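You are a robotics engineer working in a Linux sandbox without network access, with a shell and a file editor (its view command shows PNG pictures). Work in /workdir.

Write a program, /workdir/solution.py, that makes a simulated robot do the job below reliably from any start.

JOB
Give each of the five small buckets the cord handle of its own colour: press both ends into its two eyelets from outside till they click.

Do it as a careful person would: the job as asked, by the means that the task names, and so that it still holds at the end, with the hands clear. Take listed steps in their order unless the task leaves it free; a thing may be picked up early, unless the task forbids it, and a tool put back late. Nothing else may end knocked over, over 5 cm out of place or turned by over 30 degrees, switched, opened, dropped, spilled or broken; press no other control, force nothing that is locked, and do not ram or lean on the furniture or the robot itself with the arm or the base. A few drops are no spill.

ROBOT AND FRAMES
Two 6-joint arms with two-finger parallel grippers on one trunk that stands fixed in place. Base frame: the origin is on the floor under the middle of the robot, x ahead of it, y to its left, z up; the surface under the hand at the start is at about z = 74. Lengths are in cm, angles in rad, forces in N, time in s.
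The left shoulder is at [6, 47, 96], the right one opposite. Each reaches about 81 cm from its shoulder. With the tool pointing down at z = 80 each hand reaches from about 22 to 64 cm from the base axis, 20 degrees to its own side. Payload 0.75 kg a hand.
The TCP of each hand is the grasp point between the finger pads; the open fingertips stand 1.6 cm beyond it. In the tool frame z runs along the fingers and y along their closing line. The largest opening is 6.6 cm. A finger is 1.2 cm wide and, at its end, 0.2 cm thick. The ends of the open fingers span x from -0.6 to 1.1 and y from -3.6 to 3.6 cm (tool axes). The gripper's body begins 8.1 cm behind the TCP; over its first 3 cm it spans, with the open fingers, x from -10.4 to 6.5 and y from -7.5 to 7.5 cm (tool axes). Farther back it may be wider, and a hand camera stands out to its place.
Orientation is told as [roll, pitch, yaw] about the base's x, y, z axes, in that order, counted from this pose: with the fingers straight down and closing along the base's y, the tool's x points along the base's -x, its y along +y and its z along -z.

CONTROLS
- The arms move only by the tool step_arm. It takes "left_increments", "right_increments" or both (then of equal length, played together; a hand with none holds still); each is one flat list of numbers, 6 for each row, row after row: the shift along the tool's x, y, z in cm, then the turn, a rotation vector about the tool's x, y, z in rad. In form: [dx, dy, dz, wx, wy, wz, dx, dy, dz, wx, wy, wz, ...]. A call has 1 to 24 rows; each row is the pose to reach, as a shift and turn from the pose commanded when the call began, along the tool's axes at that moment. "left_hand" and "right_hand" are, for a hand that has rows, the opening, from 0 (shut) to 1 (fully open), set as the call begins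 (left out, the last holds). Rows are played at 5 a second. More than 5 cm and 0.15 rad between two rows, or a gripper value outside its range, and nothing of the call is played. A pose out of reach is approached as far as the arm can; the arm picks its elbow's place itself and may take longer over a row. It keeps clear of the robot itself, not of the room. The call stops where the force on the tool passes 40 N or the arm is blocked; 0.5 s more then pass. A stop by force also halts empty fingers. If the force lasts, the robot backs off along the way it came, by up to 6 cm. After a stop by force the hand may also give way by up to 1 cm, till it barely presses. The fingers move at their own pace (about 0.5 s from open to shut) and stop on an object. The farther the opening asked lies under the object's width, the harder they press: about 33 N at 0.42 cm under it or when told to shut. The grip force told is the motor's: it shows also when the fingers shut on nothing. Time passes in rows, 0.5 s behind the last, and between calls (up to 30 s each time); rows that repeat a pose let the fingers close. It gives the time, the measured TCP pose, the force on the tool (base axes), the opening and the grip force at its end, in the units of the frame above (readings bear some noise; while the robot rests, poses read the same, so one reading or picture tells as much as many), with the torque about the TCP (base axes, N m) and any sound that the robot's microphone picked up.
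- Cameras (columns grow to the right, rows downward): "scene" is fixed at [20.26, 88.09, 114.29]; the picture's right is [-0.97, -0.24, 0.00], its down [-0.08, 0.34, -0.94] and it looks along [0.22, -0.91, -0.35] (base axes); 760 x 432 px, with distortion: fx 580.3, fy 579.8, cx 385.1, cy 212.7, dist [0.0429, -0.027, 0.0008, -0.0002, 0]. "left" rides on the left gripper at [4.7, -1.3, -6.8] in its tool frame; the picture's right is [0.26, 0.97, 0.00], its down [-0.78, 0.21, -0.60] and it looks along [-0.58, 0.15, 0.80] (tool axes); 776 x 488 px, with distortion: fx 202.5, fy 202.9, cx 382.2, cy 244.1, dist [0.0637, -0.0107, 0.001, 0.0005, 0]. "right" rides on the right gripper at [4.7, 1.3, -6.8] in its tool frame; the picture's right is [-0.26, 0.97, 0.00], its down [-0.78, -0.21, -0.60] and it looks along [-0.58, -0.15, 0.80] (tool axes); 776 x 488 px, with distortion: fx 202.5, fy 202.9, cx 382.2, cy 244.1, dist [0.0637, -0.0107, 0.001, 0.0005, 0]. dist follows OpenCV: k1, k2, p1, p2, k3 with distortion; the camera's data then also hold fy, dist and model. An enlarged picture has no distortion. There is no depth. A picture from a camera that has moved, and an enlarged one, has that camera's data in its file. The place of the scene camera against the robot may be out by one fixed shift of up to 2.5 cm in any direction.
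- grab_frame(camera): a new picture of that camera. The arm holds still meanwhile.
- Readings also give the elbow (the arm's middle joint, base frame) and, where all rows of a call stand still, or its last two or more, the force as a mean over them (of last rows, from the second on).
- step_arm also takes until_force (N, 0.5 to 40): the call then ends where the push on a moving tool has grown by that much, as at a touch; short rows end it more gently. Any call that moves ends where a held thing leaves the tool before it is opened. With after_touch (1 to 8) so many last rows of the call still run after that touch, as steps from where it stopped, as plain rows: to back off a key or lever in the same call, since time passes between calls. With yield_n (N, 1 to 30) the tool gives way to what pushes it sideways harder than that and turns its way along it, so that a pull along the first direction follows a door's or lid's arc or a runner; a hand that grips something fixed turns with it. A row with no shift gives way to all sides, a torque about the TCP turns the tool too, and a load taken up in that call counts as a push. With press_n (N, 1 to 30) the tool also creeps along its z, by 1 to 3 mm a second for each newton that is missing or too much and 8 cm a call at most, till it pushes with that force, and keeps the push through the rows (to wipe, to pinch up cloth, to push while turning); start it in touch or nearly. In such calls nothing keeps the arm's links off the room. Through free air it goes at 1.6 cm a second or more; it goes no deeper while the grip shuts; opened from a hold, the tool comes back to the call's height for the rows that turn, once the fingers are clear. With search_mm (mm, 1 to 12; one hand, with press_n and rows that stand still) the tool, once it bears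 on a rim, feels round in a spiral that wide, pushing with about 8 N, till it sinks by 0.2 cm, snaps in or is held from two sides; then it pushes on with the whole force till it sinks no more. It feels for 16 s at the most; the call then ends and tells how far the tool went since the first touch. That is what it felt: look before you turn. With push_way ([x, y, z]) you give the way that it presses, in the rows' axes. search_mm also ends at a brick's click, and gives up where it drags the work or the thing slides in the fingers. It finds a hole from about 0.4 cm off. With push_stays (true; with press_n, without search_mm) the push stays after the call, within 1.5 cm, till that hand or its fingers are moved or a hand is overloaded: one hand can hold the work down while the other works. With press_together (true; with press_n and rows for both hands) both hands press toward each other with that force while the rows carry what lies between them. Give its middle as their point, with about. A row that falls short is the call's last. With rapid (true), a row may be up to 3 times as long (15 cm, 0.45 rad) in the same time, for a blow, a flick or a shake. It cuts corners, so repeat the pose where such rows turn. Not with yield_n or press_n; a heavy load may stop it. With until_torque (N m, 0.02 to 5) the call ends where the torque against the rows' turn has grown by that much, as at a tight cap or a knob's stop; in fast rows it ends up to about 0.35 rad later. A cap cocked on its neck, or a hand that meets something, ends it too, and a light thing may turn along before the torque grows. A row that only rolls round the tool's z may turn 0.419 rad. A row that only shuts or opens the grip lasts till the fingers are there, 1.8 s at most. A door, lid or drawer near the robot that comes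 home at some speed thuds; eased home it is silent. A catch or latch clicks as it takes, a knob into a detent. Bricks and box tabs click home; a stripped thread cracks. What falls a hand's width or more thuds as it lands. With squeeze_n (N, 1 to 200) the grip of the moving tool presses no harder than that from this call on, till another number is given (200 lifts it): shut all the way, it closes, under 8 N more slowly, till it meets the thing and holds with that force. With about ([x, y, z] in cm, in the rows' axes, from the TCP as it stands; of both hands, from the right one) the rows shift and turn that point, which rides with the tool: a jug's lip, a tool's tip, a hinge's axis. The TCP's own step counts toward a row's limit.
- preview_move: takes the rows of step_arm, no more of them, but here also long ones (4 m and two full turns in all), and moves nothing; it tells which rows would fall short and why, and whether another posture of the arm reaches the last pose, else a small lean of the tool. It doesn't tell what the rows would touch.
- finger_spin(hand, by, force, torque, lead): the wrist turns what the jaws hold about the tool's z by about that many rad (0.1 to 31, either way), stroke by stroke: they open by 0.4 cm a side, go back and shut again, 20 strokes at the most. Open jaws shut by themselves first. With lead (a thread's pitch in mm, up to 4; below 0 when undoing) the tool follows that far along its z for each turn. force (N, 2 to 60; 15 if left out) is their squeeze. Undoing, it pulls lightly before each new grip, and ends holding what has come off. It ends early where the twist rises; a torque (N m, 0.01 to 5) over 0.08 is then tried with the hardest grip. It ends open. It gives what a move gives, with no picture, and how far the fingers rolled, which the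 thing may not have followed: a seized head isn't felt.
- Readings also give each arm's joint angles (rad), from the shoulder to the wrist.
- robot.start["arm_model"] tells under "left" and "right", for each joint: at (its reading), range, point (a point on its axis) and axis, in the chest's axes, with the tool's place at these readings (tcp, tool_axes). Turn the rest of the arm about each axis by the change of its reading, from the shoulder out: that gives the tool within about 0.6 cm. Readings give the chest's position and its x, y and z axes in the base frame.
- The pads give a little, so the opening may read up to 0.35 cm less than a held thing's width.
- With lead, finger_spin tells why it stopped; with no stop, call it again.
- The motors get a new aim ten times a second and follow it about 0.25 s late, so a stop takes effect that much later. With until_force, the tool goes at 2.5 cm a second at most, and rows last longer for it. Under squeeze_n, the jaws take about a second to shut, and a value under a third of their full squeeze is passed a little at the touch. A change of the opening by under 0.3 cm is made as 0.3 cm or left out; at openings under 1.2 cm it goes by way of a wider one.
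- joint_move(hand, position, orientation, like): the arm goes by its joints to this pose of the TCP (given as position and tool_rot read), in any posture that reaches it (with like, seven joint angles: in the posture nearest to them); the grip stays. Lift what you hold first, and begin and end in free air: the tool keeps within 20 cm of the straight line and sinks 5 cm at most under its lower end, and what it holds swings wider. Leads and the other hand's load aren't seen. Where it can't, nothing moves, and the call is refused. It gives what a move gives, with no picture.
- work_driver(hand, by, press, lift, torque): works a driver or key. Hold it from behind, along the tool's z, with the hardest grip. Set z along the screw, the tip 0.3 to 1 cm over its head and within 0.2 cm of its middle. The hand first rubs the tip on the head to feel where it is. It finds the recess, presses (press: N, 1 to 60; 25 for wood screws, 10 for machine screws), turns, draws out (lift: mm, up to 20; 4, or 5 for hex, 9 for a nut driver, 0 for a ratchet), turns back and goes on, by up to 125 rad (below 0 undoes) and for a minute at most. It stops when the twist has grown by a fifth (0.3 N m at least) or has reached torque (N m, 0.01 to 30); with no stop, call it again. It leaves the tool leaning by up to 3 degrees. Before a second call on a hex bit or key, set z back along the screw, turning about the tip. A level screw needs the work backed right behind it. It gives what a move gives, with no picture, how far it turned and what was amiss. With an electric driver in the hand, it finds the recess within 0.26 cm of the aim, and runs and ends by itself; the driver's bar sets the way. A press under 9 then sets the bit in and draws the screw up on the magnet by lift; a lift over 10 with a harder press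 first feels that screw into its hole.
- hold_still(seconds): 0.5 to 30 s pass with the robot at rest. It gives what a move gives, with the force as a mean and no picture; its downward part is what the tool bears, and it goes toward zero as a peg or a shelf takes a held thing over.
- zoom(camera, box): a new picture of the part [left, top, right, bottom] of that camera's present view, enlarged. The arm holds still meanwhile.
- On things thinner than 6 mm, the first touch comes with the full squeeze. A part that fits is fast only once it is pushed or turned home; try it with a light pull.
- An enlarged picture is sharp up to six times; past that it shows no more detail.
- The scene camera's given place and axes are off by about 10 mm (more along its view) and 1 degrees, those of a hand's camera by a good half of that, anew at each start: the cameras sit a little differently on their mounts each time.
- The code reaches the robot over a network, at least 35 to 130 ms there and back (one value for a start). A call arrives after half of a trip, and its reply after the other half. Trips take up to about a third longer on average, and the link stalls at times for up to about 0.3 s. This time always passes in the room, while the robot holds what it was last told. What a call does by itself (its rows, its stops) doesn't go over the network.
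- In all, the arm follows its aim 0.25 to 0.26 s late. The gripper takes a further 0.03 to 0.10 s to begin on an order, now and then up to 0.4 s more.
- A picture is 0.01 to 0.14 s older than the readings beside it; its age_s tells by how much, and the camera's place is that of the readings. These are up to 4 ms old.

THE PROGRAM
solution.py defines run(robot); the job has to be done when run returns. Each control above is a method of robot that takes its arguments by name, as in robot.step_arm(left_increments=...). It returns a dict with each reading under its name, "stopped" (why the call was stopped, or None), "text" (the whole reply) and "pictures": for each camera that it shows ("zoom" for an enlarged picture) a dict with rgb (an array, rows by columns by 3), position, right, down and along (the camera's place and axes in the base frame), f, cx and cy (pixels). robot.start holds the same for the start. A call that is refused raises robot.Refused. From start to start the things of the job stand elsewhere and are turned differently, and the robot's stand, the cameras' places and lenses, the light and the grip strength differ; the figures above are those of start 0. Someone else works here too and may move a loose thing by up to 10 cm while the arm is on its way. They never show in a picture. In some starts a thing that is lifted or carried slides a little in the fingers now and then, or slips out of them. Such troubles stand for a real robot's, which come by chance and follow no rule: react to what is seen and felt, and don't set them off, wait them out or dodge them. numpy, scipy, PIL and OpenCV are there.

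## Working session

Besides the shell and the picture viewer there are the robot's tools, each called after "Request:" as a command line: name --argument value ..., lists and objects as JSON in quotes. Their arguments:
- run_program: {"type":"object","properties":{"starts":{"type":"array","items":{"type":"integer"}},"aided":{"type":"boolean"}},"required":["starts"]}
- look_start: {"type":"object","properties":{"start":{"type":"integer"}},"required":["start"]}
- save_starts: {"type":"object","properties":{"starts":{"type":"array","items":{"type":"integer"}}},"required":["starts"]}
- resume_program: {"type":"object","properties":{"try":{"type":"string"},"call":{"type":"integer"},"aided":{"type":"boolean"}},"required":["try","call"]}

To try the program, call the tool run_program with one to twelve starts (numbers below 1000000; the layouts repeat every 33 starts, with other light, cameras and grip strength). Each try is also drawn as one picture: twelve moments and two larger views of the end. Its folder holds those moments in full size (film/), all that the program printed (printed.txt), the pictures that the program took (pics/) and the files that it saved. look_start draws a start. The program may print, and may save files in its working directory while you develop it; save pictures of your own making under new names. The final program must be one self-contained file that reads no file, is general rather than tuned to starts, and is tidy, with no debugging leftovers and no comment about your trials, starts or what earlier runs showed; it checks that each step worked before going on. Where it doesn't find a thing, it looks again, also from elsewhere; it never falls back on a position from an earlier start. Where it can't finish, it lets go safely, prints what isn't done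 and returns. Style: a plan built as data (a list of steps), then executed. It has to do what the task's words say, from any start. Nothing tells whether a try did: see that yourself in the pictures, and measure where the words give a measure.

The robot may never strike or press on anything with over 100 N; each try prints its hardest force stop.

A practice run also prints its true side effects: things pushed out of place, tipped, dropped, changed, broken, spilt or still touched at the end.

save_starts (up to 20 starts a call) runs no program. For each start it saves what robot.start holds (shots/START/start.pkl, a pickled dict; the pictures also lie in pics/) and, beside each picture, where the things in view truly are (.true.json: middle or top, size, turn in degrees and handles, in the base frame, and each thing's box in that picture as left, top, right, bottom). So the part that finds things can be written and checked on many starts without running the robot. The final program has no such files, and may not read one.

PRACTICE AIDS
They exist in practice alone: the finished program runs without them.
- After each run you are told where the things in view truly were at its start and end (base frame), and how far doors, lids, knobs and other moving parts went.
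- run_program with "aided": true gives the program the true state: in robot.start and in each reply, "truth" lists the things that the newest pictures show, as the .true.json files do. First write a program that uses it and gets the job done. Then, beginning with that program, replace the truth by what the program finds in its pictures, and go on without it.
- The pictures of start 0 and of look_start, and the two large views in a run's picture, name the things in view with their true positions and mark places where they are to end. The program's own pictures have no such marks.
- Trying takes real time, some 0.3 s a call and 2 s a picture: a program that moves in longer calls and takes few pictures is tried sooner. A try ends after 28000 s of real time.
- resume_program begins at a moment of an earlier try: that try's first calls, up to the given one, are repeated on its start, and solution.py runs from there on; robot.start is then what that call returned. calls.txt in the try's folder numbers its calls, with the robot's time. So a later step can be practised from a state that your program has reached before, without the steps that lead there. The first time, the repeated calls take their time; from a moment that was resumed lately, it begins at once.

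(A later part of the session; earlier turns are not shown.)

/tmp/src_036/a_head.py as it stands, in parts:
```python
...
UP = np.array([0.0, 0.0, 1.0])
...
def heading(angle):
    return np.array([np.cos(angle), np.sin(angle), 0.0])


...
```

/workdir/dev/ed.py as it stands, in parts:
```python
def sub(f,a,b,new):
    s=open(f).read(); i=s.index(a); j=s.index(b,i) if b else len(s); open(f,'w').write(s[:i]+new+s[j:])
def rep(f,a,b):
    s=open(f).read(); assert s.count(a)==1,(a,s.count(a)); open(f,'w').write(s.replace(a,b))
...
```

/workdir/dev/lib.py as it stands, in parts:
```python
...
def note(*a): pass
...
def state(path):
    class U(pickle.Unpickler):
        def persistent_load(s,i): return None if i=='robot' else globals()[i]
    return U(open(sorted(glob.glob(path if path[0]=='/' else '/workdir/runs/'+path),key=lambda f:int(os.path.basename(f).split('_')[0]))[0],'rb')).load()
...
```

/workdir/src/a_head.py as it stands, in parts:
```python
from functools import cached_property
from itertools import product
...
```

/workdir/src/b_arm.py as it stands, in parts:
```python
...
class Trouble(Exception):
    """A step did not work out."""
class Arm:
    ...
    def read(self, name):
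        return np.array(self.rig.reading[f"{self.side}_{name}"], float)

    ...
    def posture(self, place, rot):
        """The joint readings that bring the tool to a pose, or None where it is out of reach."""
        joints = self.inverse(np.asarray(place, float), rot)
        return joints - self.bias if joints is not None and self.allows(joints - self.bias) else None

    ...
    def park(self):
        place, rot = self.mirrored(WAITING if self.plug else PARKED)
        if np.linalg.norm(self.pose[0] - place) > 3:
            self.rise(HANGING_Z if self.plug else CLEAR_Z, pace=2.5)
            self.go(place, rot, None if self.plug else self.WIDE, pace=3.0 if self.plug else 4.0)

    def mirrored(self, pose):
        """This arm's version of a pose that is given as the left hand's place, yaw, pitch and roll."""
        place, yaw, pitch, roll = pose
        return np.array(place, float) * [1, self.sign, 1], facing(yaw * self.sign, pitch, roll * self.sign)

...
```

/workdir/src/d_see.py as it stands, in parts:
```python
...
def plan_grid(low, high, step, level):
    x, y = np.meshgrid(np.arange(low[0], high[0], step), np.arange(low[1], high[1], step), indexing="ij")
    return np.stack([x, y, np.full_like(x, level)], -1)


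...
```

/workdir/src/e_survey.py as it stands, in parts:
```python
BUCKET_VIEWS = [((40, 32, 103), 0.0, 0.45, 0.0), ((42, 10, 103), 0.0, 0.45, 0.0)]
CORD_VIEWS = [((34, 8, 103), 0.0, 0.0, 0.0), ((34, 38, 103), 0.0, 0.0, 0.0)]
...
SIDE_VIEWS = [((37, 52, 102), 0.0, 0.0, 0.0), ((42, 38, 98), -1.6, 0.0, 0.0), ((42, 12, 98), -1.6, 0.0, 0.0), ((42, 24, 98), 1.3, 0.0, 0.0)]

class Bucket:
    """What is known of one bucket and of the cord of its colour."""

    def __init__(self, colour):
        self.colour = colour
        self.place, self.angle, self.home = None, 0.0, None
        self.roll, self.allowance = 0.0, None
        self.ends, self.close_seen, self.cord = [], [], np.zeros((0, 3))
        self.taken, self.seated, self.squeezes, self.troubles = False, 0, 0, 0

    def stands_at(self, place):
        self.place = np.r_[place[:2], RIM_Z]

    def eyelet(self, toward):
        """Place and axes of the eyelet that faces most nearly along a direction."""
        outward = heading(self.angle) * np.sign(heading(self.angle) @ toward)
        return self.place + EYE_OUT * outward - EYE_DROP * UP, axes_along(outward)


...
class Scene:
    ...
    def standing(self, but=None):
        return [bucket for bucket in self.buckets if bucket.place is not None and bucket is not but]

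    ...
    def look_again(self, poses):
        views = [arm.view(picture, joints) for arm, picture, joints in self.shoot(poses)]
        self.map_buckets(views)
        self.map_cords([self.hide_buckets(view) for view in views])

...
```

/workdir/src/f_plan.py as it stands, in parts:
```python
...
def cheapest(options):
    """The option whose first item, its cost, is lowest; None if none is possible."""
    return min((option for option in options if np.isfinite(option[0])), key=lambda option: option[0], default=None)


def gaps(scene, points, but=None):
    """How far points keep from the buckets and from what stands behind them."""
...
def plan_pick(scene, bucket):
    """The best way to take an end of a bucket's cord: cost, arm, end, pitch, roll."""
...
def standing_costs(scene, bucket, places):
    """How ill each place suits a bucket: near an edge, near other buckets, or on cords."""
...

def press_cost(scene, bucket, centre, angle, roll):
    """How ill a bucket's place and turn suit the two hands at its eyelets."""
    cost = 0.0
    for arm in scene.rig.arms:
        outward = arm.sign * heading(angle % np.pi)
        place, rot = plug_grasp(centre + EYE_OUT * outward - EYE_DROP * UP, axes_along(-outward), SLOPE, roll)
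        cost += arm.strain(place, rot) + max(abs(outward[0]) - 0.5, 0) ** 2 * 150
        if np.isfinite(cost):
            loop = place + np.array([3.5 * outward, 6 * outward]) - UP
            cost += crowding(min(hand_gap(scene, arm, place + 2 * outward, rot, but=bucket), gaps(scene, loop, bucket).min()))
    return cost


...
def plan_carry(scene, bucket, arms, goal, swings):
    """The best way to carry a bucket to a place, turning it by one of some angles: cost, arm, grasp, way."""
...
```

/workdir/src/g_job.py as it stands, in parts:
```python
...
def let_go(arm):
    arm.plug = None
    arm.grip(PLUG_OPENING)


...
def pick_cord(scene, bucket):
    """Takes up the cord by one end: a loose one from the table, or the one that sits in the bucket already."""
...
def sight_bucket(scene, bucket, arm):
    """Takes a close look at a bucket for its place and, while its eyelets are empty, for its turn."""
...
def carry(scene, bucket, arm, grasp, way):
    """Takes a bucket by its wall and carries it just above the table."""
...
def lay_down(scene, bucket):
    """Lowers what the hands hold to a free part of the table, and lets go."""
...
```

```bash
cd /workdir; sed -n 291,570p src/g_job.py; cat dev/harness.py dev/e9.py dev/mk.sh dev/lib.py dev/ed.py dev/res.py dev/lg.sh dev/pic.py
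```

```text
        else:
            blind.append(arm)
    return blind


def pin_pose(arm, eye, roll, offset=(0, 0, 0)):
    """The tool's pose with its pin in line with an eyelet, at some offset in the eyelet's axes."""
    place, axes = eye
    rot = plug_grasp(place, -axes, np.clip(arm.plug.slope, 0.0, 0.45), roll)[1]
    return place + axes @ offset - rot @ arm.plug.tip, rot


def come_round(arms, eyes, roll, back, height):
    """Takes each loose pin to the robot's side of its eyelet, so that the cord hangs clear of the bucket."""
    offsets = {arm: [-PIN_LENGTH, 0, max(2 * (height - 8), 0.25)] if arm.plug.seated else [1.4, arm.sign * back, height] for arm in arms}
    arms[0].rig.go({arm: pin_pose(arm, eyes[arm], roll, offsets[arm]) for arm in arms}, pace=2.0)
    check_grips(arms[0].rig)


def follow_bucket(scene, bucket, eyes):
    """Notes where the bucket has got to, which must still suit both hands."""
    if not bucket.seated:
        (left, left_axes), (right, right_axes) = (eyes[arm] for arm in scene.rig.arms)
        bucket.stands_at((left + right) / 2)
        bucket.angle = bearing(left_axes[:, 0] - right_axes[:, 0])
        if not stands_ready(scene, bucket):
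            raise Trouble(f"the {bucket.colour} bucket has slid from its place")


def find_eyelets(scene, bucket, eyes):
    """Each hand looks for its eyelet over the edge of its fingers; the one tells where the other must be."""
    blind = arms = scene.rig.loose_holders()
    for height, search in ((8.0, 2.4), (11.0, 4.0)):
        if blind:
            come_round(arms, eyes, bucket.roll, 7.0, height)
            blind = sight_eyelets(blind, eyes, search, 0.5)
        if len(blind) == 1 and len(arms) == 2:
            place, axes = eyes[blind[0].other]
            eyes[blind[0]] = place - 2 * EYE_OUT * axes[:, 0], axes * [-1, -1, 1]
        follow_bucket(scene, bucket, eyes)
    if blind:
        bucket.allowance = None
        raise Trouble(f"an eyelet of the {bucket.colour} bucket was not found")
    come_round(arms, eyes, bucket.roll, 6.5, 1.5)


def line_up(arm, eye, roll, gap):
    """Joint readings with the pin before an eyelet, from which it goes in straight while the shoulder rests."""
    joints = arm.posture(*pin_pose(arm, eye, roll))
    if joints is None:
        raise Trouble(f"the {arm.side} hand cannot reach its eyelet")
    return arm.shifted(joints, arm.plug.tip, gap * eye[1][:, 0], Arm.WITHOUT_SHOULDER)


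def before(eye, gap):
    """The place to aim a pin at; it is a hair above the eyelet's middle, as the hand sinks when it pushes."""
    return eye[0] + eye[1] @ [gap, 0, 0.04]


def pin_offset(arm, eye, gap=0.0):
    return (arm.at(arm.plug.tip) - before(eye, gap)) @ eye[1]


def aim_pins(rig, eyes, roll):
    """Brings each loose pin close before its hole. Tells whether the holes stayed in sight."""
    arms = rig.loose_holders()
    for _ in range(2):
        rig.drive({arm: line_up(arm, eyes[arm], roll, 1.4) for arm in arms}, pace=1.0, least=5)
        if sight_eyelets(arms, eyes, 1.0):
            return False
        if all(np.linalg.norm(pin_offset(arm, eyes[arm], 1.4)) < 0.7 for arm in arms):
            break
    for arm in arms:
        measure_plug(arm)
        if arm.plug.fault > 1.2:
            raise Trouble(f"the plug has shifted in the {arm.side} hand")
    for gap in (1.1, 0.85, 0.45, 0.25, 0.25, 0.25, 0.25, 0.25):
        astray = [arm for arm in arms if (np.abs(pin_offset(arm, eyes[arm], gap)) > [0.1, 0.07, 0.07]).any()]
        if astray:
            rig.nudge({arm: (arm.plug.tip, before(eyes[arm], gap)) for arm in astray})
        if gap == 0.85:
            sight_eyelets(arms, eyes, 0.3)
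    return True


def enter_holes(rig, eyes):
    """Sets the loose pins in and tells by how much each misses. Two go in at one stroke, or they would fling the light bucket aside."""
    arms, routes, misses = rig.loose_holders(), {}, {}
    mode = int(_tm.time() * 1000) % 2 + 1 if len(arms) == 2 else 0; was = [pin_offset(arm, eyes[arm]) for arm in arms]
    for arm in arms:
        way = arm.shifted(arm.joints, arm.plug.tip, before(eyes[arm], -0.35) - arm.at(arm.plug.tip), Arm.WITHOUT_SHOULDER) - arm.joints
        start = arm.joints + arm.trim + arm.lead(arm.joints, 0.8 * np.tanh(way / 0.003))
        routes[arm] = [arm.chain(start + part * way)[:2] for part in ((0.2, 0.5, 0.8, 1.2), (1.8, 1, 1), (2.6, 1, 1))[mode]]
    rig.play(routes)
    for arm in arms:
        tip = arm.at(arm.plug.tip)
        misses[arm] = np.linalg.norm(hole_beside(eyelet_view(arm, tip, 4.0), tip, eyes[arm][1]))
    note("ENTER", mode, [round(float(misses[arm]), 2) for arm in arms], was, [pin_offset(arm, eyes[arm]) for arm in arms])
    return misses


def squeeze(rig, eyes, most, clicks):
    """Presses the plugs toward each other with growing force till so many have clicked, then eases off."""
    base = {arm: arm.inverse(*arm.aim) for arm in rig.arms}
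    lean = {arm: -arm.GIVE * (eyes[arm][1][:, 0] @ arm.jacobian(arm.joints, arm.plug.tip)[:3]) for arm in rig.arms}
    for force in (7, 12, *range(15, most + 1, 2)):
        rig.play({arm: arm.route(base[arm] + force * lean[arm], 3) for arm in rig.arms})
        note("squeeze", force, [(pin_offset(arm, eyes[arm]).round(2), (arm.read("contact_force") @ eyes[arm][1]).round()) for arm in rig.arms])
        if rig.heard.count("snap") >= clicks or sum(pin_offset(arm, eyes[arm])[0] for arm in rig.arms) < -2.2:
            break
    rig.play({arm: arm.route(base[arm] + 4 * lean[arm], 4) for arm in rig.arms})


def back_off(rig, eyes, distance):
    """Draws the loose plugs back by this much in all. Tells how far they gave."""
    arms, was = rig.loose_holders(), sum(pin_offset(arm, eyes[arm])[0] for arm in rig.arms)
    rig.nudge({arm: (arm.plug.tip, arm.at(arm.plug.tip) + eyes[arm][1] @ [distance / len(arms), 0, 0.05]) for arm in arms}, rows=5)
    note("BACK", distance, round(was, 2), round(sum(pin_offset(arm, eyes[arm])[0] for arm in rig.arms) - was, 2))
    return sum(pin_offset(arm, eyes[arm])[0] for arm in rig.arms) - was


def press_once(rig, bucket, eyes):
    """One go at the holes. A plug counts as home when it has clicked and stays in under a light pull."""
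    arms, rig.heard = rig.loose_holders(), ""
    misses = enter_holes(rig, eyes)
    inside = sum(miss < 0.19 for miss in misses.values())
    if "snap" in rig.heard or inside and max(misses.values()) < 0.7:
        squeeze(rig, eyes, min(19 + 2 * bucket.squeezes, 25), max(inside, 1))
        bucket.squeezes += "snap" not in rig.heard
        note("RESULT", bucket.colour, rig.heard.count("snap"))
    if "snap" not in rig.heard:
        back_off(rig, eyes, 1.6 * len(arms))
    elif back_off(rig, eyes, 1.0) < 0.55:
        bucket.seated = 2
    else:
        back_off(rig, eyes, 0.6)
        for arm in arms:
            eyes[arm] = arm.at(arm.plug.tip) - 1.4 * eyes[arm][1][:, 0], eyes[arm][1]
        if len(arms) == 2:
            fast = min(sight_eyelets(arms, eyes, 1.2) or arms, key=misses.get)
            fast.plug.seated, bucket.seated, bucket.angle = True, 1, bearing(eyes[fast][1][:, 0])
            eyes[fast] = fast.at(fast.plug.place), eyes[fast][1]
            note("FAST", fast.side)


def press_ends_in(scene, bucket):
    rig = scene.rig
    if bucket.seated == 2:
        return
    eyes = {arm: bucket.eyelet([0, arm.sign, 0]) for arm in rig.arms}
    come_round(rig.arms, eyes, bucket.roll, 6.0, 15.0)
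    if bucket.seated:
        come_round(rig.arms, eyes, bucket.roll, 7.0, 8.0)
    find_eyelets(scene, bucket, eyes)
    for _ in range(10):
        if aim_pins(rig, eyes, bucket.roll):
            press_once(rig, bucket, eyes)
        if bucket.seated == 2:
            return
        check_grips(rig)
        if sight_eyelets(rig.loose_holders(), eyes, 1.2, 0.55):
            find_eyelets(scene, bucket, eyes)
        follow_bucket(scene, bucket, eyes)
    raise Trouble(f"the {bucket.colour} cord's pins keep missing the holes")


def release_ends(scene, bucket):
    rig = scene.rig
    arms = rig.holders()
    for arm in arms:
        arm.plug = None
    if arms:
        rig.play({arm: [arm.aim] * 4 for arm in arms}, PLUG_OPENING)
        rig.go({arm: (arm.at([1.0, 0, -5]), arm.pose[1]) for arm in arms}, pace=1.5)
        rig.go({arm: (arm.at([6.0, 0, -7]), arm.pose[1]) for arm in arms})


def put_back(scene, bucket):
    home, angle = bucket.home
    if np.linalg.norm(bucket.place - home) < 3:
        return
    scene.look_again(CORD_VIEWS)
    places = home + plan_grid((-14, -12), (1, 12.1), 1.0, 0).reshape(-1, 3)
    costs = standing_costs(scene, bucket, places) + np.linalg.norm(places - home, axis=1)
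    for side in (-9, 9):
        costs += 2 * np.maximum(2.5 - gaps(scene, places + side * heading(angle) - 3 * UP, bucket), 0) ** 2
    swing = (angle - bucket.angle) % np.pi
    swings = {swing + half + extra: 8 * abs(extra) for half in (0, -np.pi) for extra in (0, -0.4, 0.4)}
    plan = plan_carry(scene, bucket, scene.rig.arms, places[costs.argmin()], swings)
    note("back plan", places[costs.argmin()] - home, plan and (plan[0], plan[1].side, plan[2:]))
    if not plan:
        raise Trouble(f"the {bucket.colour} bucket cannot be put back")
    plan[1].other.park()
    sight_bucket(scene, bucket, plan[1])
    carry(scene, bucket, *plan[1:])
    sight_bucket(scene, bucket, plan[1])


def lay_down(scene, bucket):
    """Lowers what the hands hold to a free part of the table, and lets go."""
    rig = scene.rig
    if len(rig.holders()) == 2:
        leave_end_hanging(rig.loose_holders()[0])
    for arm in rig.holders():
        arm.other.park()
        places = plan_grid((scene.near + 6, -21), (45, 21.1), 1.0, RIM_Z).reshape(-1, 3)
        centre = places[standing_costs(scene, bucket if arm.plug.seated else None, places).argmin()]
        rot = facing(-arm.sign * np.pi / 2, SLOPE)
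        if arm.plug.seated:
            bucket.place, bucket.angle = centre, arm.sign * np.pi / 2
        for aside, height in ((7.3, 30), (7.3, 0.2)) if arm.plug.seated else ((0, 35), (0, 20), (5, -8)):
            arm.go(centre + [0, arm.sign * aside, height], rot, pace=2.0)
    release_ends(scene, bucket)


def recover(scene, bucket):
    """Brings the hands into a known state after a trouble, and looks at the table again."""
    rig = scene.rig
    rig.wait(0.5)
    for arm in rig.arms:
        if arm.load is not None:
            set_down(arm)
        if arm.plug and arm.width < 0.75:
            let_go(arm)
    if bucket.seated == 2 or bucket.seated and rig.holders() == rig.loose_holders():
        release_ends(scene, bucket)
    if len(rig.holders()) == 2:
        hold_abreast(rig)
    else:
        bucket.taken = bool(rig.holders() or bucket.seated)
        for arm in rig.free_arms() + rig.holders():
            arm.park()
        scene.look_again(BUCKET_VIEWS + CORD_VIEWS + (SIDE_VIEWS if bucket.troubles > 1 else []))


STEPS = [pick_cord, bring_bucket, take_both_ends, press_ends_in, release_ends, put_back]
MOST_TROUBLES = 6


def make_plan(scene):
    """All steps for each bucket, beginning with the cords that are easiest to get at."""
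    def difficulty(bucket):
        plan = plan_pick(scene, bucket)
        return plan[0] + 0.2 * abs(plan[2][0][1]) if plan else np.inf

    return [(step, bucket) for bucket in sorted(scene.buckets, key=difficulty) for step in STEPS]


def mend_plan(scene, plan, bucket):
    """The plan after a trouble: this bucket's steps again, at once or after the others', or none if it is given up."""
    others = [entry for entry in plan if entry[1] is not bucket]
    again = [(step, bucket) for step in STEPS]
    if bucket.troubles > MOST_TROUBLES + 2:
        return []
    if bucket.troubles > MOST_TROUBLES:
        return [(recover, bucket), (lay_down, bucket)] + others
    if scene.rig.holders() or bucket.troubles % 2:
        return [(recover, bucket)] + again + others
    return [(recover, bucket)] + others + again


def execute(scene, plan):
    while plan:
        step, bucket = plan.pop(0)
        checkpoint(scene, bucket.colour + "_" + step.__name__, [(step, bucket)] + plan)
        try:
            step(scene, bucket)
        except (Trouble, scene.rig.robot.Refused) as trouble:
            note("TROUBLE", bucket.colour, step.__name__, trouble)
            bucket.troubles += 1
            plan = mend_plan(scene, plan, bucket)

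# ---- development harness (not part of the final program) ----
import pickle as _pk, os as _os, traceback as _tb, time as _tm
np.set_printoptions(suppress=True, linewidth=200, precision=3)
_log = []
_logf = [None]; _base = [0]
def note(*a):
    if _logf[0] is None: _logf[0] = open('log.txt', 'w')
    print(f'[{len(_log) + _base[0]}]', ' '.join(map(str, a)).replace('array', '').replace('np.float64', ''), file=_logf[0], flush=True)
class _Spy:
    def __init__(s, robot):
        s._r = robot; s.start = robot.start; s.Refused = robot.Refused
    def __getattr__(s, name):
        f = getattr(s._r, name)
        def call(**k):
            r = f(**k)
            e = {a: b for a, b in r.items() if a != 'pictures'}
            e['call'] = name; e['args'] = k
            for c, p in r.get('pictures', {}).items():
                e['pic'] = {a: b for a, b in p.items() if a != 'rgb'}
                e['npic'] = sum('pic' in x for x in _log)
            _log.append(e)
            return r
        return call
def run(robot):
    try:
        _main(_Spy(robot))
    except Exception:
        note(_tb.format_exc()); print(_tb.format_exc()[-600:])
    finally:
        _pk.dump(dict(start={a: b for a, b in robot.start.items() if a != 'pictures'}, log=_log, base=_base[0]), open('log.pkl', 'wb'))
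class _P(_pk.Pickler):
    def persistent_id(s, o):
        if isinstance(o, _Spy): return 'robot'
        if isinstance(o, type) and globals().get(o.__name__) is o and o.__module__ == Rig.__module__: return o.__name__
def checkpoint(scene, name, plan=None):
    if plan: scene.plan = [(f.__name__, b) for f, b in plan]
    rig = scene.rig; rig.reading = {k: v for k, v in rig.reading.items() if k != 'pictures'}
    for a in rig.arms: a.lens.rgb = a.lens.hidden = None
    _P(open(f'{len(_log) + _base[0]}_{name}.state', 'wb')).dump(scene); note('STATE', name, 'cpu', round(_tm.process_time()), 't', rig.reading['time_s'])
def load_state(robot, path):
    class U(_pk.Unpickler):
        def persistent_load(s, i): return robot if i == 'robot' else globals()[i]
    _base[0] = int(_os.path.basename(path).split('_')[0])
    return U(open(path, 'rb')).load()
def _main(robot):
    cv2.setNumThreads(1)
    if '_STATE' in globals():
        scene=load_state(robot,_STATE); plan=[(globals()[f],b) for f,b in scene.plan][:globals().get('_N',999)]
    else:
        scene=Scene(Rig(robot)); scene.survey(); plan=make_plan(scene)
    execute(scene,plan); note('END',[(b.colour,b.seated,b.troubles) for b in scene.buckets]); checkpoint(scene,'end')
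#!/bin/bash
cd /workdir; cat src/*.py dev/harness.py "$@" > solution.py; python3 -c "import ast;ast.parse(open('/workdir/solution.py').read())"
import pickle,glob,json,os,sys
src=''.join(open(f).read() for f in sorted(glob.glob('/workdir/src/*.py')))
exec(compile(src,'SRC','exec'))
np.set_printoptions(suppress=True,linewidth=200,precision=3)
def note(*a): pass
class FR:
    def __init__(s,start): s.start=start
def load(run):
    run=run if run.startswith('/') else '/workdir/runs/'+run
    d=pickle.load(open(run+'/log.pkl','rb'))
    fs=[f for f in sorted(glob.glob(run+'/pics/*.png'),key=lambda f:int(os.path.basename(f).split('_')[0]))]
    es=[e for e in d['log'] if 'pic' in e]
    fs=fs[len(fs)-len(es):]
    last=d['start']
    for i,e in enumerate(d['log']):
        e['i']=i+1+d.get('base',0)
        if 'left_position' in e: last=e
        if 'pic' in e: e['file']=fs[e['npic']]; e['read']=last
    d['pics']=es
    return d
def rgb(e): return cv2.imread(e['file'])[...,::-1].copy()
def plot(series,name='/workdir/dev/m.jpg',n=3,w=420,h=300):
    ims=[]
    for title,sets in series:
        im=np.full((h,w,3),255,np.uint8)
        X=np.concatenate([np.array(s[0],float) for s in sets]);Y=np.concatenate([np.array(s[1],float) for s in sets])
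        x0,x1,y0,y1=X.min(),X.max()+1e-9,Y.min(),Y.max()+1e-9
        f=lambda x,y:(int(10+(x-x0)/(x1-x0)*(w-20)),int(h-10-(y-y0)/(y1-y0)*(h-40)))
        cv2.line(im,f(x0,0),f(x1,0),(200,200,200));cv2.line(im,f(0,y0),f(0,y1),(200,200,200))
        for k,s in enumerate(sets):
            for x,y in zip(*s): cv2.circle(im,f(x,y),2,[(0,0,255),(0,150,0),(255,0,0),(0,150,255),(200,0,200),(0,0,0)][k%6],-1)
        cv2.putText(im,f'{title} x[{x0:.3g},{x1:.3g}] y[{y0:.3g},{y1:.3g}]',(3,15),0,.45,(0,0,0))
        cv2.rectangle(im,(0,0),(w-1,h-1),(0,0,0)); ims.append(im)
    while len(ims)%n: ims.append(ims[0]*0)
    cv2.imwrite(name,np.vstack([np.hstack(ims[i:i+n]) for i in range(0,len(ims),n)]))
def tile(ims,n=2,w=776,h=None,name='/workdir/dev/m.jpg',labels=None):
    h=h or int(w*488/776); out=[]
    for k,im in enumerate(ims):
        if im.ndim==2: im=np.dstack([im]*3)
        s=min(w/im.shape[1],h/im.shape[0]); im=cv2.resize(im.astype(np.uint8),None,fx=s,fy=s,interpolation=cv2.INTER_AREA)[:h,:w]
        o=np.zeros((h,w,3),np.uint8); o[:im.shape[0],:im.shape[1]]=im[...,::-1]
        if labels: cv2.putText(o,str(labels[k]),(4,14),0,0.45,(0,0,0),3); cv2.putText(o,str(labels[k]),(4,14),0,0.45,(255,255,255),1)
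        out.append(o)
    while len(out)%n: out.append(out[0]*0)
    cv2.imwrite(name,np.vstack([np.hstack(out[i:i+n]) for i in range(0,len(out),n)]),[1,92])
def toolpose(e,side):
    r=e['read'] if 'read' in e else e
    return np.array(r[side+'_position']),Rotation.from_euler('xyz',r[side+'_tool_rot']).as_matrix()@FINGERS_DOWN
def mount0(e,side):
    t,R=toolpose(e,side); p=e['pic']
    return R.T@(p['position']-t), turn(turn_of(R.T@np.array([p['right'],p['down'],p['along']]).T))
def dots(im,uv,c=(0,255,255),r=1):
    for u in np.asarray(uv).reshape(-1,2):
        if np.isfinite(u).all() and abs(u).max()<5000: cv2.circle(im,tuple(u.round().astype(int)),r,c,-1)
def truth0(n,name='cord end'):
    T={}
    for c in ('scene','left','right'):
        for t in json.load(open(f'/workdir/shots/{n%33}/pics/000_{c}.true.json'))['things']:
            if t['name']==name: T[tuple(t['centre'])]=t
    return list(T.values())
class Replay:
    def __init__(s,run,n):
        s.d=load(run); s.start=dict(s.d['start'],pictures=pickle.load(open(f'/workdir/shots/{n%33}/start.pkl','rb'))['pictures']); s.i=0
    def __getattr__(s,name):
        def call(**k):
            e=s.d['log'][s.i]; s.i+=1; assert e['call']==name,(s.i,name,e['call'])
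            if 'pic' in e: e=dict(e,pictures={'zoom' if name=='zoom' else k['camera']:dict(e['pic'],rgb=rgb(e))})
            return e
        return call
def state(path):
    class U(pickle.Unpickler):
        def persistent_load(s,i): return None if i=='robot' else globals()[i]
    return U(open(sorted(glob.glob(path if path[0]=='/' else '/workdir/runs/'+path),key=lambda f:int(os.path.basename(f).split('_')[0]))[0],'rb')).load()
def checkpoint(*a): pass
def viewof(rig,e):
    rig.reading=e['read']; a=getattr(rig,e['args']['camera']); return a.view(dict(e['pic'],rgb=rgb(e))),a
def track(run):
    """per step_arm call and arm: dict(i, side, order, q0, q, F, rows)"""
    d=load(run); sc=state(run+'/*.state'); rig=sc.rig; rig.reading=d['start']; out=[]
    aim={a:a.chain(a.joints+[0,-.012,0,0,0,0])[:2] for a in rig.arms}; q={a:a.joints for a in rig.arms}
    for e in d['log']:
        if e['call']!='step_arm': continue
        rig.reading=e
        for a in rig.arms:
            inc=e['args'].get(a.side+'_increments'); o0=a.inverse(*aim[a])
            if inc: p,r=aim[a]; aim[a]=(p+r@inc[-6:-3],r@turn(inc[-3:]))
            out.append(dict(i=e['i'],arm=a,order=a.inverse(*aim[a]),o0=o0,q0=q[a],q=a.joints,F=a.read('contact_force'),rows=len(inc or [])//6,w=a.width,run=run)); q[a]=a.joints
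            if e['stopped']: aim[a]=a.told
    return out
def sub(f,a,b,new):
    s=open(f).read(); i=s.index(a); j=s.index(b,i) if b else len(s); open(f,'w').write(s[:i]+new+s[j:])
def rep(f,a,b):
    s=open(f).read(); assert s.count(a)==1,(a,s.count(a)); open(f,'w').write(s.replace(a,b))
A,B,C,D,E,F,G=['/workdir/src/'+n+'.py' for n in 'a_head b_arm c_view d_see e_survey f_plan g_job'.split()]
import sys,glob,os
# res.py RUNGLOB STATEGLOB  -> builds solution.py that resumes there
f=sorted(glob.glob(f'/workdir/runs/{sys.argv[1]}/{sys.argv[2]}.state'),key=lambda f:int(os.path.basename(f).split('_')[0]))[0]
open('/workdir/dev/_res.py','w').write(f'_STATE={f!r}\n')
os.system('/workdir/dev/mk.sh dev/_res.py '+sys.argv[3]); print(f)
#!/bin/bash
# lg.sh RUN from to [all]
awk -v a=$2 -v b=$3 '{n=substr($1,2)+0; if ($1 ~ /^\[/ && n>=a && n<=b) print}' /workdir/runs/$1/log.txt | ( [ -z "$4" ] && grep -v "  to " || cat ) | sed -E 's/ +/ /g; s/\[ /[/g; s/ \]/]/g; s/([0-9]\.[0-9][0-9])[0-9]+/\1/g; s/[()]//g' | cut -c1-190
from lib import *
# pic.py cols width run:ids ...
n=int(sys.argv[1]); w=int(sys.argv[2]); Q=[];L=[]
for s in sys.argv[3:]:
    run,ids=s.split(':'); run=sorted(glob.glob('/workdir/runs/'+run))[0]; P=load(run)['pics']
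    for t in ids.split(','):
        a,b=(t.split('-')+[t])[:2]
        for e in P:
            if int(a)<=e['i']<=int(b): Q.append(rgb(e)); L.append(f"{run.split('start')[-1]}:{e['i']} {e['args']['camera'][0]}")
tile(Q,n,w,labels=L)
```

```bash
cd /workdir; ls runs | tail -40 | tr '\n' ' '; du -sh runs; df -h /workdir | tail -1; cat dev/t17.py | head -30; ls runs/037*108* | head -30
```

```text
022_start29 022_start3 022_start30 022_start31 022_start35 022_start43 022_start5 022_start8 023_start0 024_start0 025_start0 026_start0 027_start0 028_start0 028_start1 028_start5 029_start0 030_start0 030_start1 030_start17 030_start5 031_start0 032_start0 033_start17 034_start17 035_start17 036_start100 036_start103 036_start104 036_start105 036_start106 036_start99 037_start100 037_start103 037_start104 037_start106 037_start108 037_start110 037_start111 037_start99 2.3G	runs
/dev/vda        252G  3.8G   78G   5% /
from lib import *
import time
from multiprocessing import Pool
def one(run):
    cv2.setNumThreads(1)
    d=load(run); rig,B=state(run+'/s1.state'); n=int(run.split('start')[1]); t=time.process_time()
    shots=[]
    for e in d['pics']:
        rig.reading=e['read']; a=getattr(rig,e['args']['camera']); shots.append((a,dict(e['pic'],rgb=rgb(e)),a.joints))
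    rig.left.bias=rig.right.bias=np.zeros(6); calibrate(rig,shots)
    V=[a.view(p,j) for a,p,j in shots]; S=Scene(rig); S.map_edges(V); S.map_buckets(V); t1=time.process_time(); S.map_cords(V)
    T=np.array([t['centre'] for t in truth0(n)]); TB=np.array([t['centre'] for t in truth0(n,'small bucket')])
    im=np.full((300,750,3),200,np.uint8); px=lambda p:(int((75-p[1])*5),int((72-p[0])*5))
    C=dict(green=(0,160,0),yellow=(230,210,0),orange=(255,100,0),purple=(130,0,200),black=(0,0,0))
    cv2.rectangle(im,px((S.near,S.sides[0])),px((90,S.sides[1])),(100,60,0))
    for b in S.buckets:
        for p in b.cord: cv2.circle(im,px(p),0,C[b.colour])
        if b.place is not None: cv2.circle(im,px(b.place),30,C[b.colour],2)
        for p,r in b.ends: cv2.line(im,px(p),px(p+3*r[:,0]),(255,0,0),1); cv2.circle(im,px(p-r[:,0]),7,C[b.colour],1)
    for t_ in T: cv2.circle(im,px(t_),2,(0,255,255),-1)
    E=np.array([p-.65*r[:,0] for b in S.buckets for p,r in b.ends]); P=np.array([b.place for b in S.standing()])
    return im,f"{n} {S.near} {S.sides} t {t1-t:.0f} {time.process_time()-t1:.0f} ends {len(E)} {np.linalg.norm(T[:,None,:2]-E[:,:2],axis=2).min(1).round(1)} b {np.linalg.norm(TB[:,None,:2]-P[:,:2],axis=2).min(1).round(1)}",n
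with Pool(6) as p: R=p.map(one,sorted(glob.glob('/workdir/runs/022_*')))
for r in R: print(r[1])
tile([r[0] for r in R],3,570,228,labels=[r[2] for r in R])
104_ready.state
135_ready.state
157_ready.state
34_green_pick_cord.state
46_green_bring_bucket.state
64_green_take_both_ends.state
calls.txt
film
film.png
log.pkl
log.txt
pics
printed.txt
solution.py
```

```bash
cd /workdir/dev; cat > /tmp/e.py <<'EOF'
from ed import *
rep(F,'''def press_cost(''','''def pick_costs(scene):
    """How hard it is to get at all the cords that still lie on the table."""
    plans = [plan_pick(scene, bucket) for bucket in scene.buckets if bucket.ends]
    return sum(min(plan[0], 60) if plan else 60 for plan in plans)


def plan_rest_spot(scene, bucket):
    """A place for a bucket near its home, but out of the way of the cords still to be taken: cost, place."""
    was = bucket.place, bucket.angle
    home, bucket.angle = bucket.home or was
    places = home + plan_grid((-18, -16), (4.1, 16.1), 2.0, 0).reshape(-1, 3)
    costs = standing_costs(scene, bucket, places) + np.linalg.norm(places - home, axis=1)
    for side in (-9, 9) if bucket.seated else ():
        costs += 2 * np.maximum(2.5 - gaps(scene, places + side * heading(bucket.angle) - 3 * UP, bucket), 0) ** 2
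    bucket.place = home + [100, 0, 0]
    best, least = (np.inf,), pick_costs(scene)
    for index in np.argsort(costs)[:60]:
        if costs[index] + least < best[0]:
            bucket.place = places[index]
            best = cheapest([best, (costs[index] + pick_costs(scene), places[index])])
    bucket.place, bucket.angle = was
    return cheapest([best])


def press_cost(''')
sub(G,'def put_back(','def lay_down(','''def move_to_rest(scene, bucket):
    spot = plan_rest_spot(scene, bucket)
    home, angle = bucket.home or (bucket.place, bucket.angle)
    swing = (angle - bucket.angle) % np.pi
    swings = {swing + half + extra: 8 * abs(extra) for half in (0, -np.pi) for extra in (0, -0.4, 0.4)}
    plan = spot and plan_carry(scene, bucket, scene.rig.arms, spot[1], swings)
    note("back plan", spot and spot[1] - home, plan and (plan[0], plan[1].side, plan[2:]))
    if plan:
        plan[1].other.park()
        sight_bucket(scene, bucket, plan[1])
        bucket.home = bucket.home or (bucket.place, bucket.angle)
        plan = plan_carry(scene, bucket, [plan[1]], spot[1], swings)
    if not plan:
        raise Trouble(f"the {bucket.colour} bucket cannot be put aside")
    carry(scene, bucket, *plan[1:])
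    sight_bucket(scene, bucket, plan[1])


def make_room(scene, bucket):
    """Moves a bucket aside if it keeps the hands from both ends of this one's cord."""
    plan = plan_pick(scene, bucket)
    if not bucket.ends or plan and plan[0] < 30:
        return
    near = [other for other in scene.standing() if min(np.linalg.norm(other.place - place) for place, _ in bucket.ends) < 22]
    spots = {other: plan_rest_spot(scene, other) for other in near}
    choice = cheapest((spot[0], other) for other, spot in spots.items() if spot)
    note("room", plan and plan[0], pick_costs(scene), {other.colour: spot for other, spot in spots.items()})
    if choice and choice[0] < pick_costs(scene) - 5:
        move_to_rest(scene, choice[1])


def put_back(scene, bucket):
    if np.linalg.norm(bucket.place - bucket.home[0]) > 3:
        scene.look_again(CORD_VIEWS)
        move_to_rest(scene, bucket)


''')
rep(G,'STEPS = [pick_cord,','STEPS = [make_room, pick_cord,')
rep(G,'''        scene.look_again(BUCKET_VIEWS + CORD_VIEWS + (SIDE_VIEWS if bucket.troubles > 1 else []))''',
'''        scene.look_again(varied(BUCKET_VIEWS + CORD_VIEWS + (SIDE_VIEWS if bucket.troubles > 1 else []), bucket.troubles))''')
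s=open(G).read()
s+='''

def wind_up(scene):
    """Lets go, takes both hands clear and tells what is not done."""
    for arm in scene.rig.arms:
        with suppress(Trouble, scene.rig.robot.Refused):
            if arm.plug or arm.load:
                let_go(arm)
            arm.park()
    for bucket in scene.buckets:
        if bucket.seated < 2:
            print(f"Not done: the {bucket.colour} bucket's handle has {bucket.seated} of its 2 ends in.")
'''
open(G,'w').write(s)
rep(A,'from functools','from contextlib import suppress\nfrom functools')
rep(E,'''class Bucket:''','''def varied(poses, attempt):
    """The same viewpoints, shifted and turned a little otherwise for each attempt."""
    return [(np.add(place, [0, 5 * np.sin(attempt) ** 2, 2 * np.sin(2 * attempt)]), yaw + 0.25 * np.sin(4 * attempt), *rest) for place, yaw, *rest in poses]


class Bucket:''')
EOF
python3 /tmp/e.py 2>&1 || (cp /tmp/e.py ./_e.py; python3 _e.py)
sed -i 's/execute(scene,plan); note/execute(scene,plan); wind_up(scene); note/' e9.py
cat > t30.py <<'EOF'
from lib import *
import time
for run in sorted(glob.glob('/workdir/runs/03[67]_*')):
    sc=state(run+'/*pick_cord.state')
    for b in sc.buckets:
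        for k,v in vars(Bucket('x')).items():
            if not hasattr(b,k): setattr(b,k,v)
    t=time.process_time(); c=pick_costs(sc); t1=time.process_time()
    print(run[-12:],round(c,1),round(t1-t,2),[(b.colour,(lambda p:p and round(p[0],1))(plan_pick(sc,b))) for b in sc.buckets])
    for b in sc.buckets[3:]:
        t=time.process_time(); b.seated=2; s=plan_rest_spot(sc,b); b.seated=0; print('    ',b.colour,s and (round(s[0],1),(s[1]-b.place)[:2]),round(time.process_time()-t,1))
for k in range(1,9):
    for a in sc.rig.arms:
        print(k,[int(a.posture(*a.mirrored(p)) is not None) for p in varied(BUCKET_VIEWS+CORD_VIEWS+SIDE_VIEWS,k)],end=' ')
    print()
EOF
OMP_NUM_THREADS=1 python3 t30.py 2>&1 | sed 's/np.float64//g'
```

```text
Traceback (most recent call last):
  File "/tmp/e.py", line 1, in <module>
    from ed import *
ModuleNotFoundError: No module named 'ed'
036_start100 13.0 0.2 [('green', (2.0)), ('yellow', (0.0)), ('orange', (8.8)), ('purple', (2.2)), ('black', (0.0))]
     purple ((70.8), array([0., 0.])) 0.4
     black ((74.8), array([2., 0.])) 0.6
036_start103 25.3 0.21 [('green', (1.7)), ('yellow', (4.3)), ('orange', (10.2)), ('purple', (4.8)), ('black', (4.4))]
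     purple ((49.3), array([0., 0.])) 0.4
     black ((81.5), array([0., 0.])) 0.4
036_start104 20.8 0.2 [('green', (0.0)), ('yellow', (0.6)), ('orange', (4.9)), ('purple', (14.8)), ('black', (0.6))]
     purple ((33.0), array([0., 0.])) 0.4
     black ((58.2), array([0., 2.])) 0.6
036_start105 9.2 0.2 [('green', (0.4)), ('yellow', (0.1)), ('orange', (3.5)), ('purple', (4.6)), ('black', (0.7))]
     purple ((16.6), array([0., 0.])) 0.4
     black ((69.6), array([0., 0.])) 0.4
036_start106 16.5 0.2 [('green', (4.7)), ('yellow', (0.7)), ('orange', (2.9)), ('purple', (8.2)), ('black', (0.0))]
     purple ((68.3), array([0., 0.])) 0.4
     black ((76.5), array([0., 0.])) 0.4
/036_start99 19.9 0.18 [('green', (0.7)), ('yellow', (0.3)), ('orange', (2.8)), ('purple', (15.0)), ('black', (1.2))]
     purple ((21.3), array([0., 0.])) 0.4
     black ((52.2), array([0., 0.])) 0.3
037_start100 17.1 0.15 [('green', (2.0)), ('yellow', (0.0)), ('orange', (8.6)), ('purple', (6.4)), ('black', (0.0))]
     purple ((70.8), array([0., 0.])) 0.2
     black ((78.9), array([2., 0.])) 0.3
037_start103 22.4 0.14 [('green', (1.8)), ('yellow', (1.5)), ('orange', (10.2)), ('purple', (4.6)), ('black', (4.4))]
     purple ((46.5), array([0., 0.])) 0.2
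     black ((78.4), array([0., 0.])) 0.2
037_start104 19.0 0.11 [('green', (0.0)), ('yellow', (0.6)), ('orange', (4.7)), ('purple', (13.2)), ('black', (0.6))]
     purple ((32.9), array([0., 0.])) 0.2
     black ((56.5), array([0., 2.])) 0.3
037_start106 16.9 0.11 [('green', (4.7)), ('yellow', (0.7)), ('orange', (3.5)), ('purple', (8.0)), ('black', (0.0))]
     purple ((68.9), array([0., 0.])) 0.2
     black ((76.9), array([0., 0.])) 0.2
037_start108 19.6 0.12 [('green', (0.3)), ('yellow', (0.6)), ('orange', (6.2)), ('purple', (12.4)), ('black', (0.1))]
     purple ((67.1), array([0., 0.])) 0.2
     black ((79.5), array([4., 0.])) 1.8
037_start110 16.2 0.12 [('green', (1.7)), ('yellow', (0.6)), ('orange', (0.0)), ('purple', (13.0)), ('black', (0.8))]
     purple ((21.9), array([0., 0.])) 0.3
     black ((76.0), array([0., 0.])) 0.3
037_start111 15.9 0.14 [('green', (0.9)), ('yellow', (2.1)), ('orange', (5.5)), ('purple', (4.9)), ('black', (2.6))]
     purple ((24.4), array([0., 0.])) 0.3
     black ((46.3), array([-2.,  0.])) 0.7
/037_start99 19.0 0.11 [('green', (0.7)), ('yellow', (0.3)), ('orange', (2.7)), ('purple', (14.0)), ('black', (1.2))]
     purple ((21.3), array([0., 0.])) 0.2
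     black ((51.2), array([0., 0.])) 0.2
1 [1, 1, 1, 1, 1, 1, 1, 1] 1 [1, 1, 1, 1, 1, 1, 1, 1] 
2 [1, 1, 1, 1, 1, 1, 1, 1] 2 [1, 1, 1, 1, 1, 1, 1, 1] 
3 [1, 1, 1, 1, 1, 1, 1, 1] 3 [1, 1, 1, 1, 1, 1, 1, 1] 
4 [1, 1, 1, 1, 1, 1, 1, 1] 4 [1, 1, 1, 1, 1, 1, 1, 1] 
5 [1, 1, 1, 1, 1, 1, 1, 1] 5 [1, 1, 1, 1, 1, 1, 1, 1] 
6 [1, 1, 1, 1, 1, 1, 1, 1] 6 [1, 1, 1, 1, 1, 1, 1, 1] 
7 [1, 1, 1, 1, 1, 1, 1, 1] 7 [1, 1, 1, 1, 1, 1, 1, 1] 
8 [1, 1, 1, 1, 1, 1, 1, 1] 8 [1, 1, 1, 1, 1, 1, 1, 1] 
```

```bash
cd /workdir; dev/mk.sh dev/e9.py
```

```text
(no output)
```

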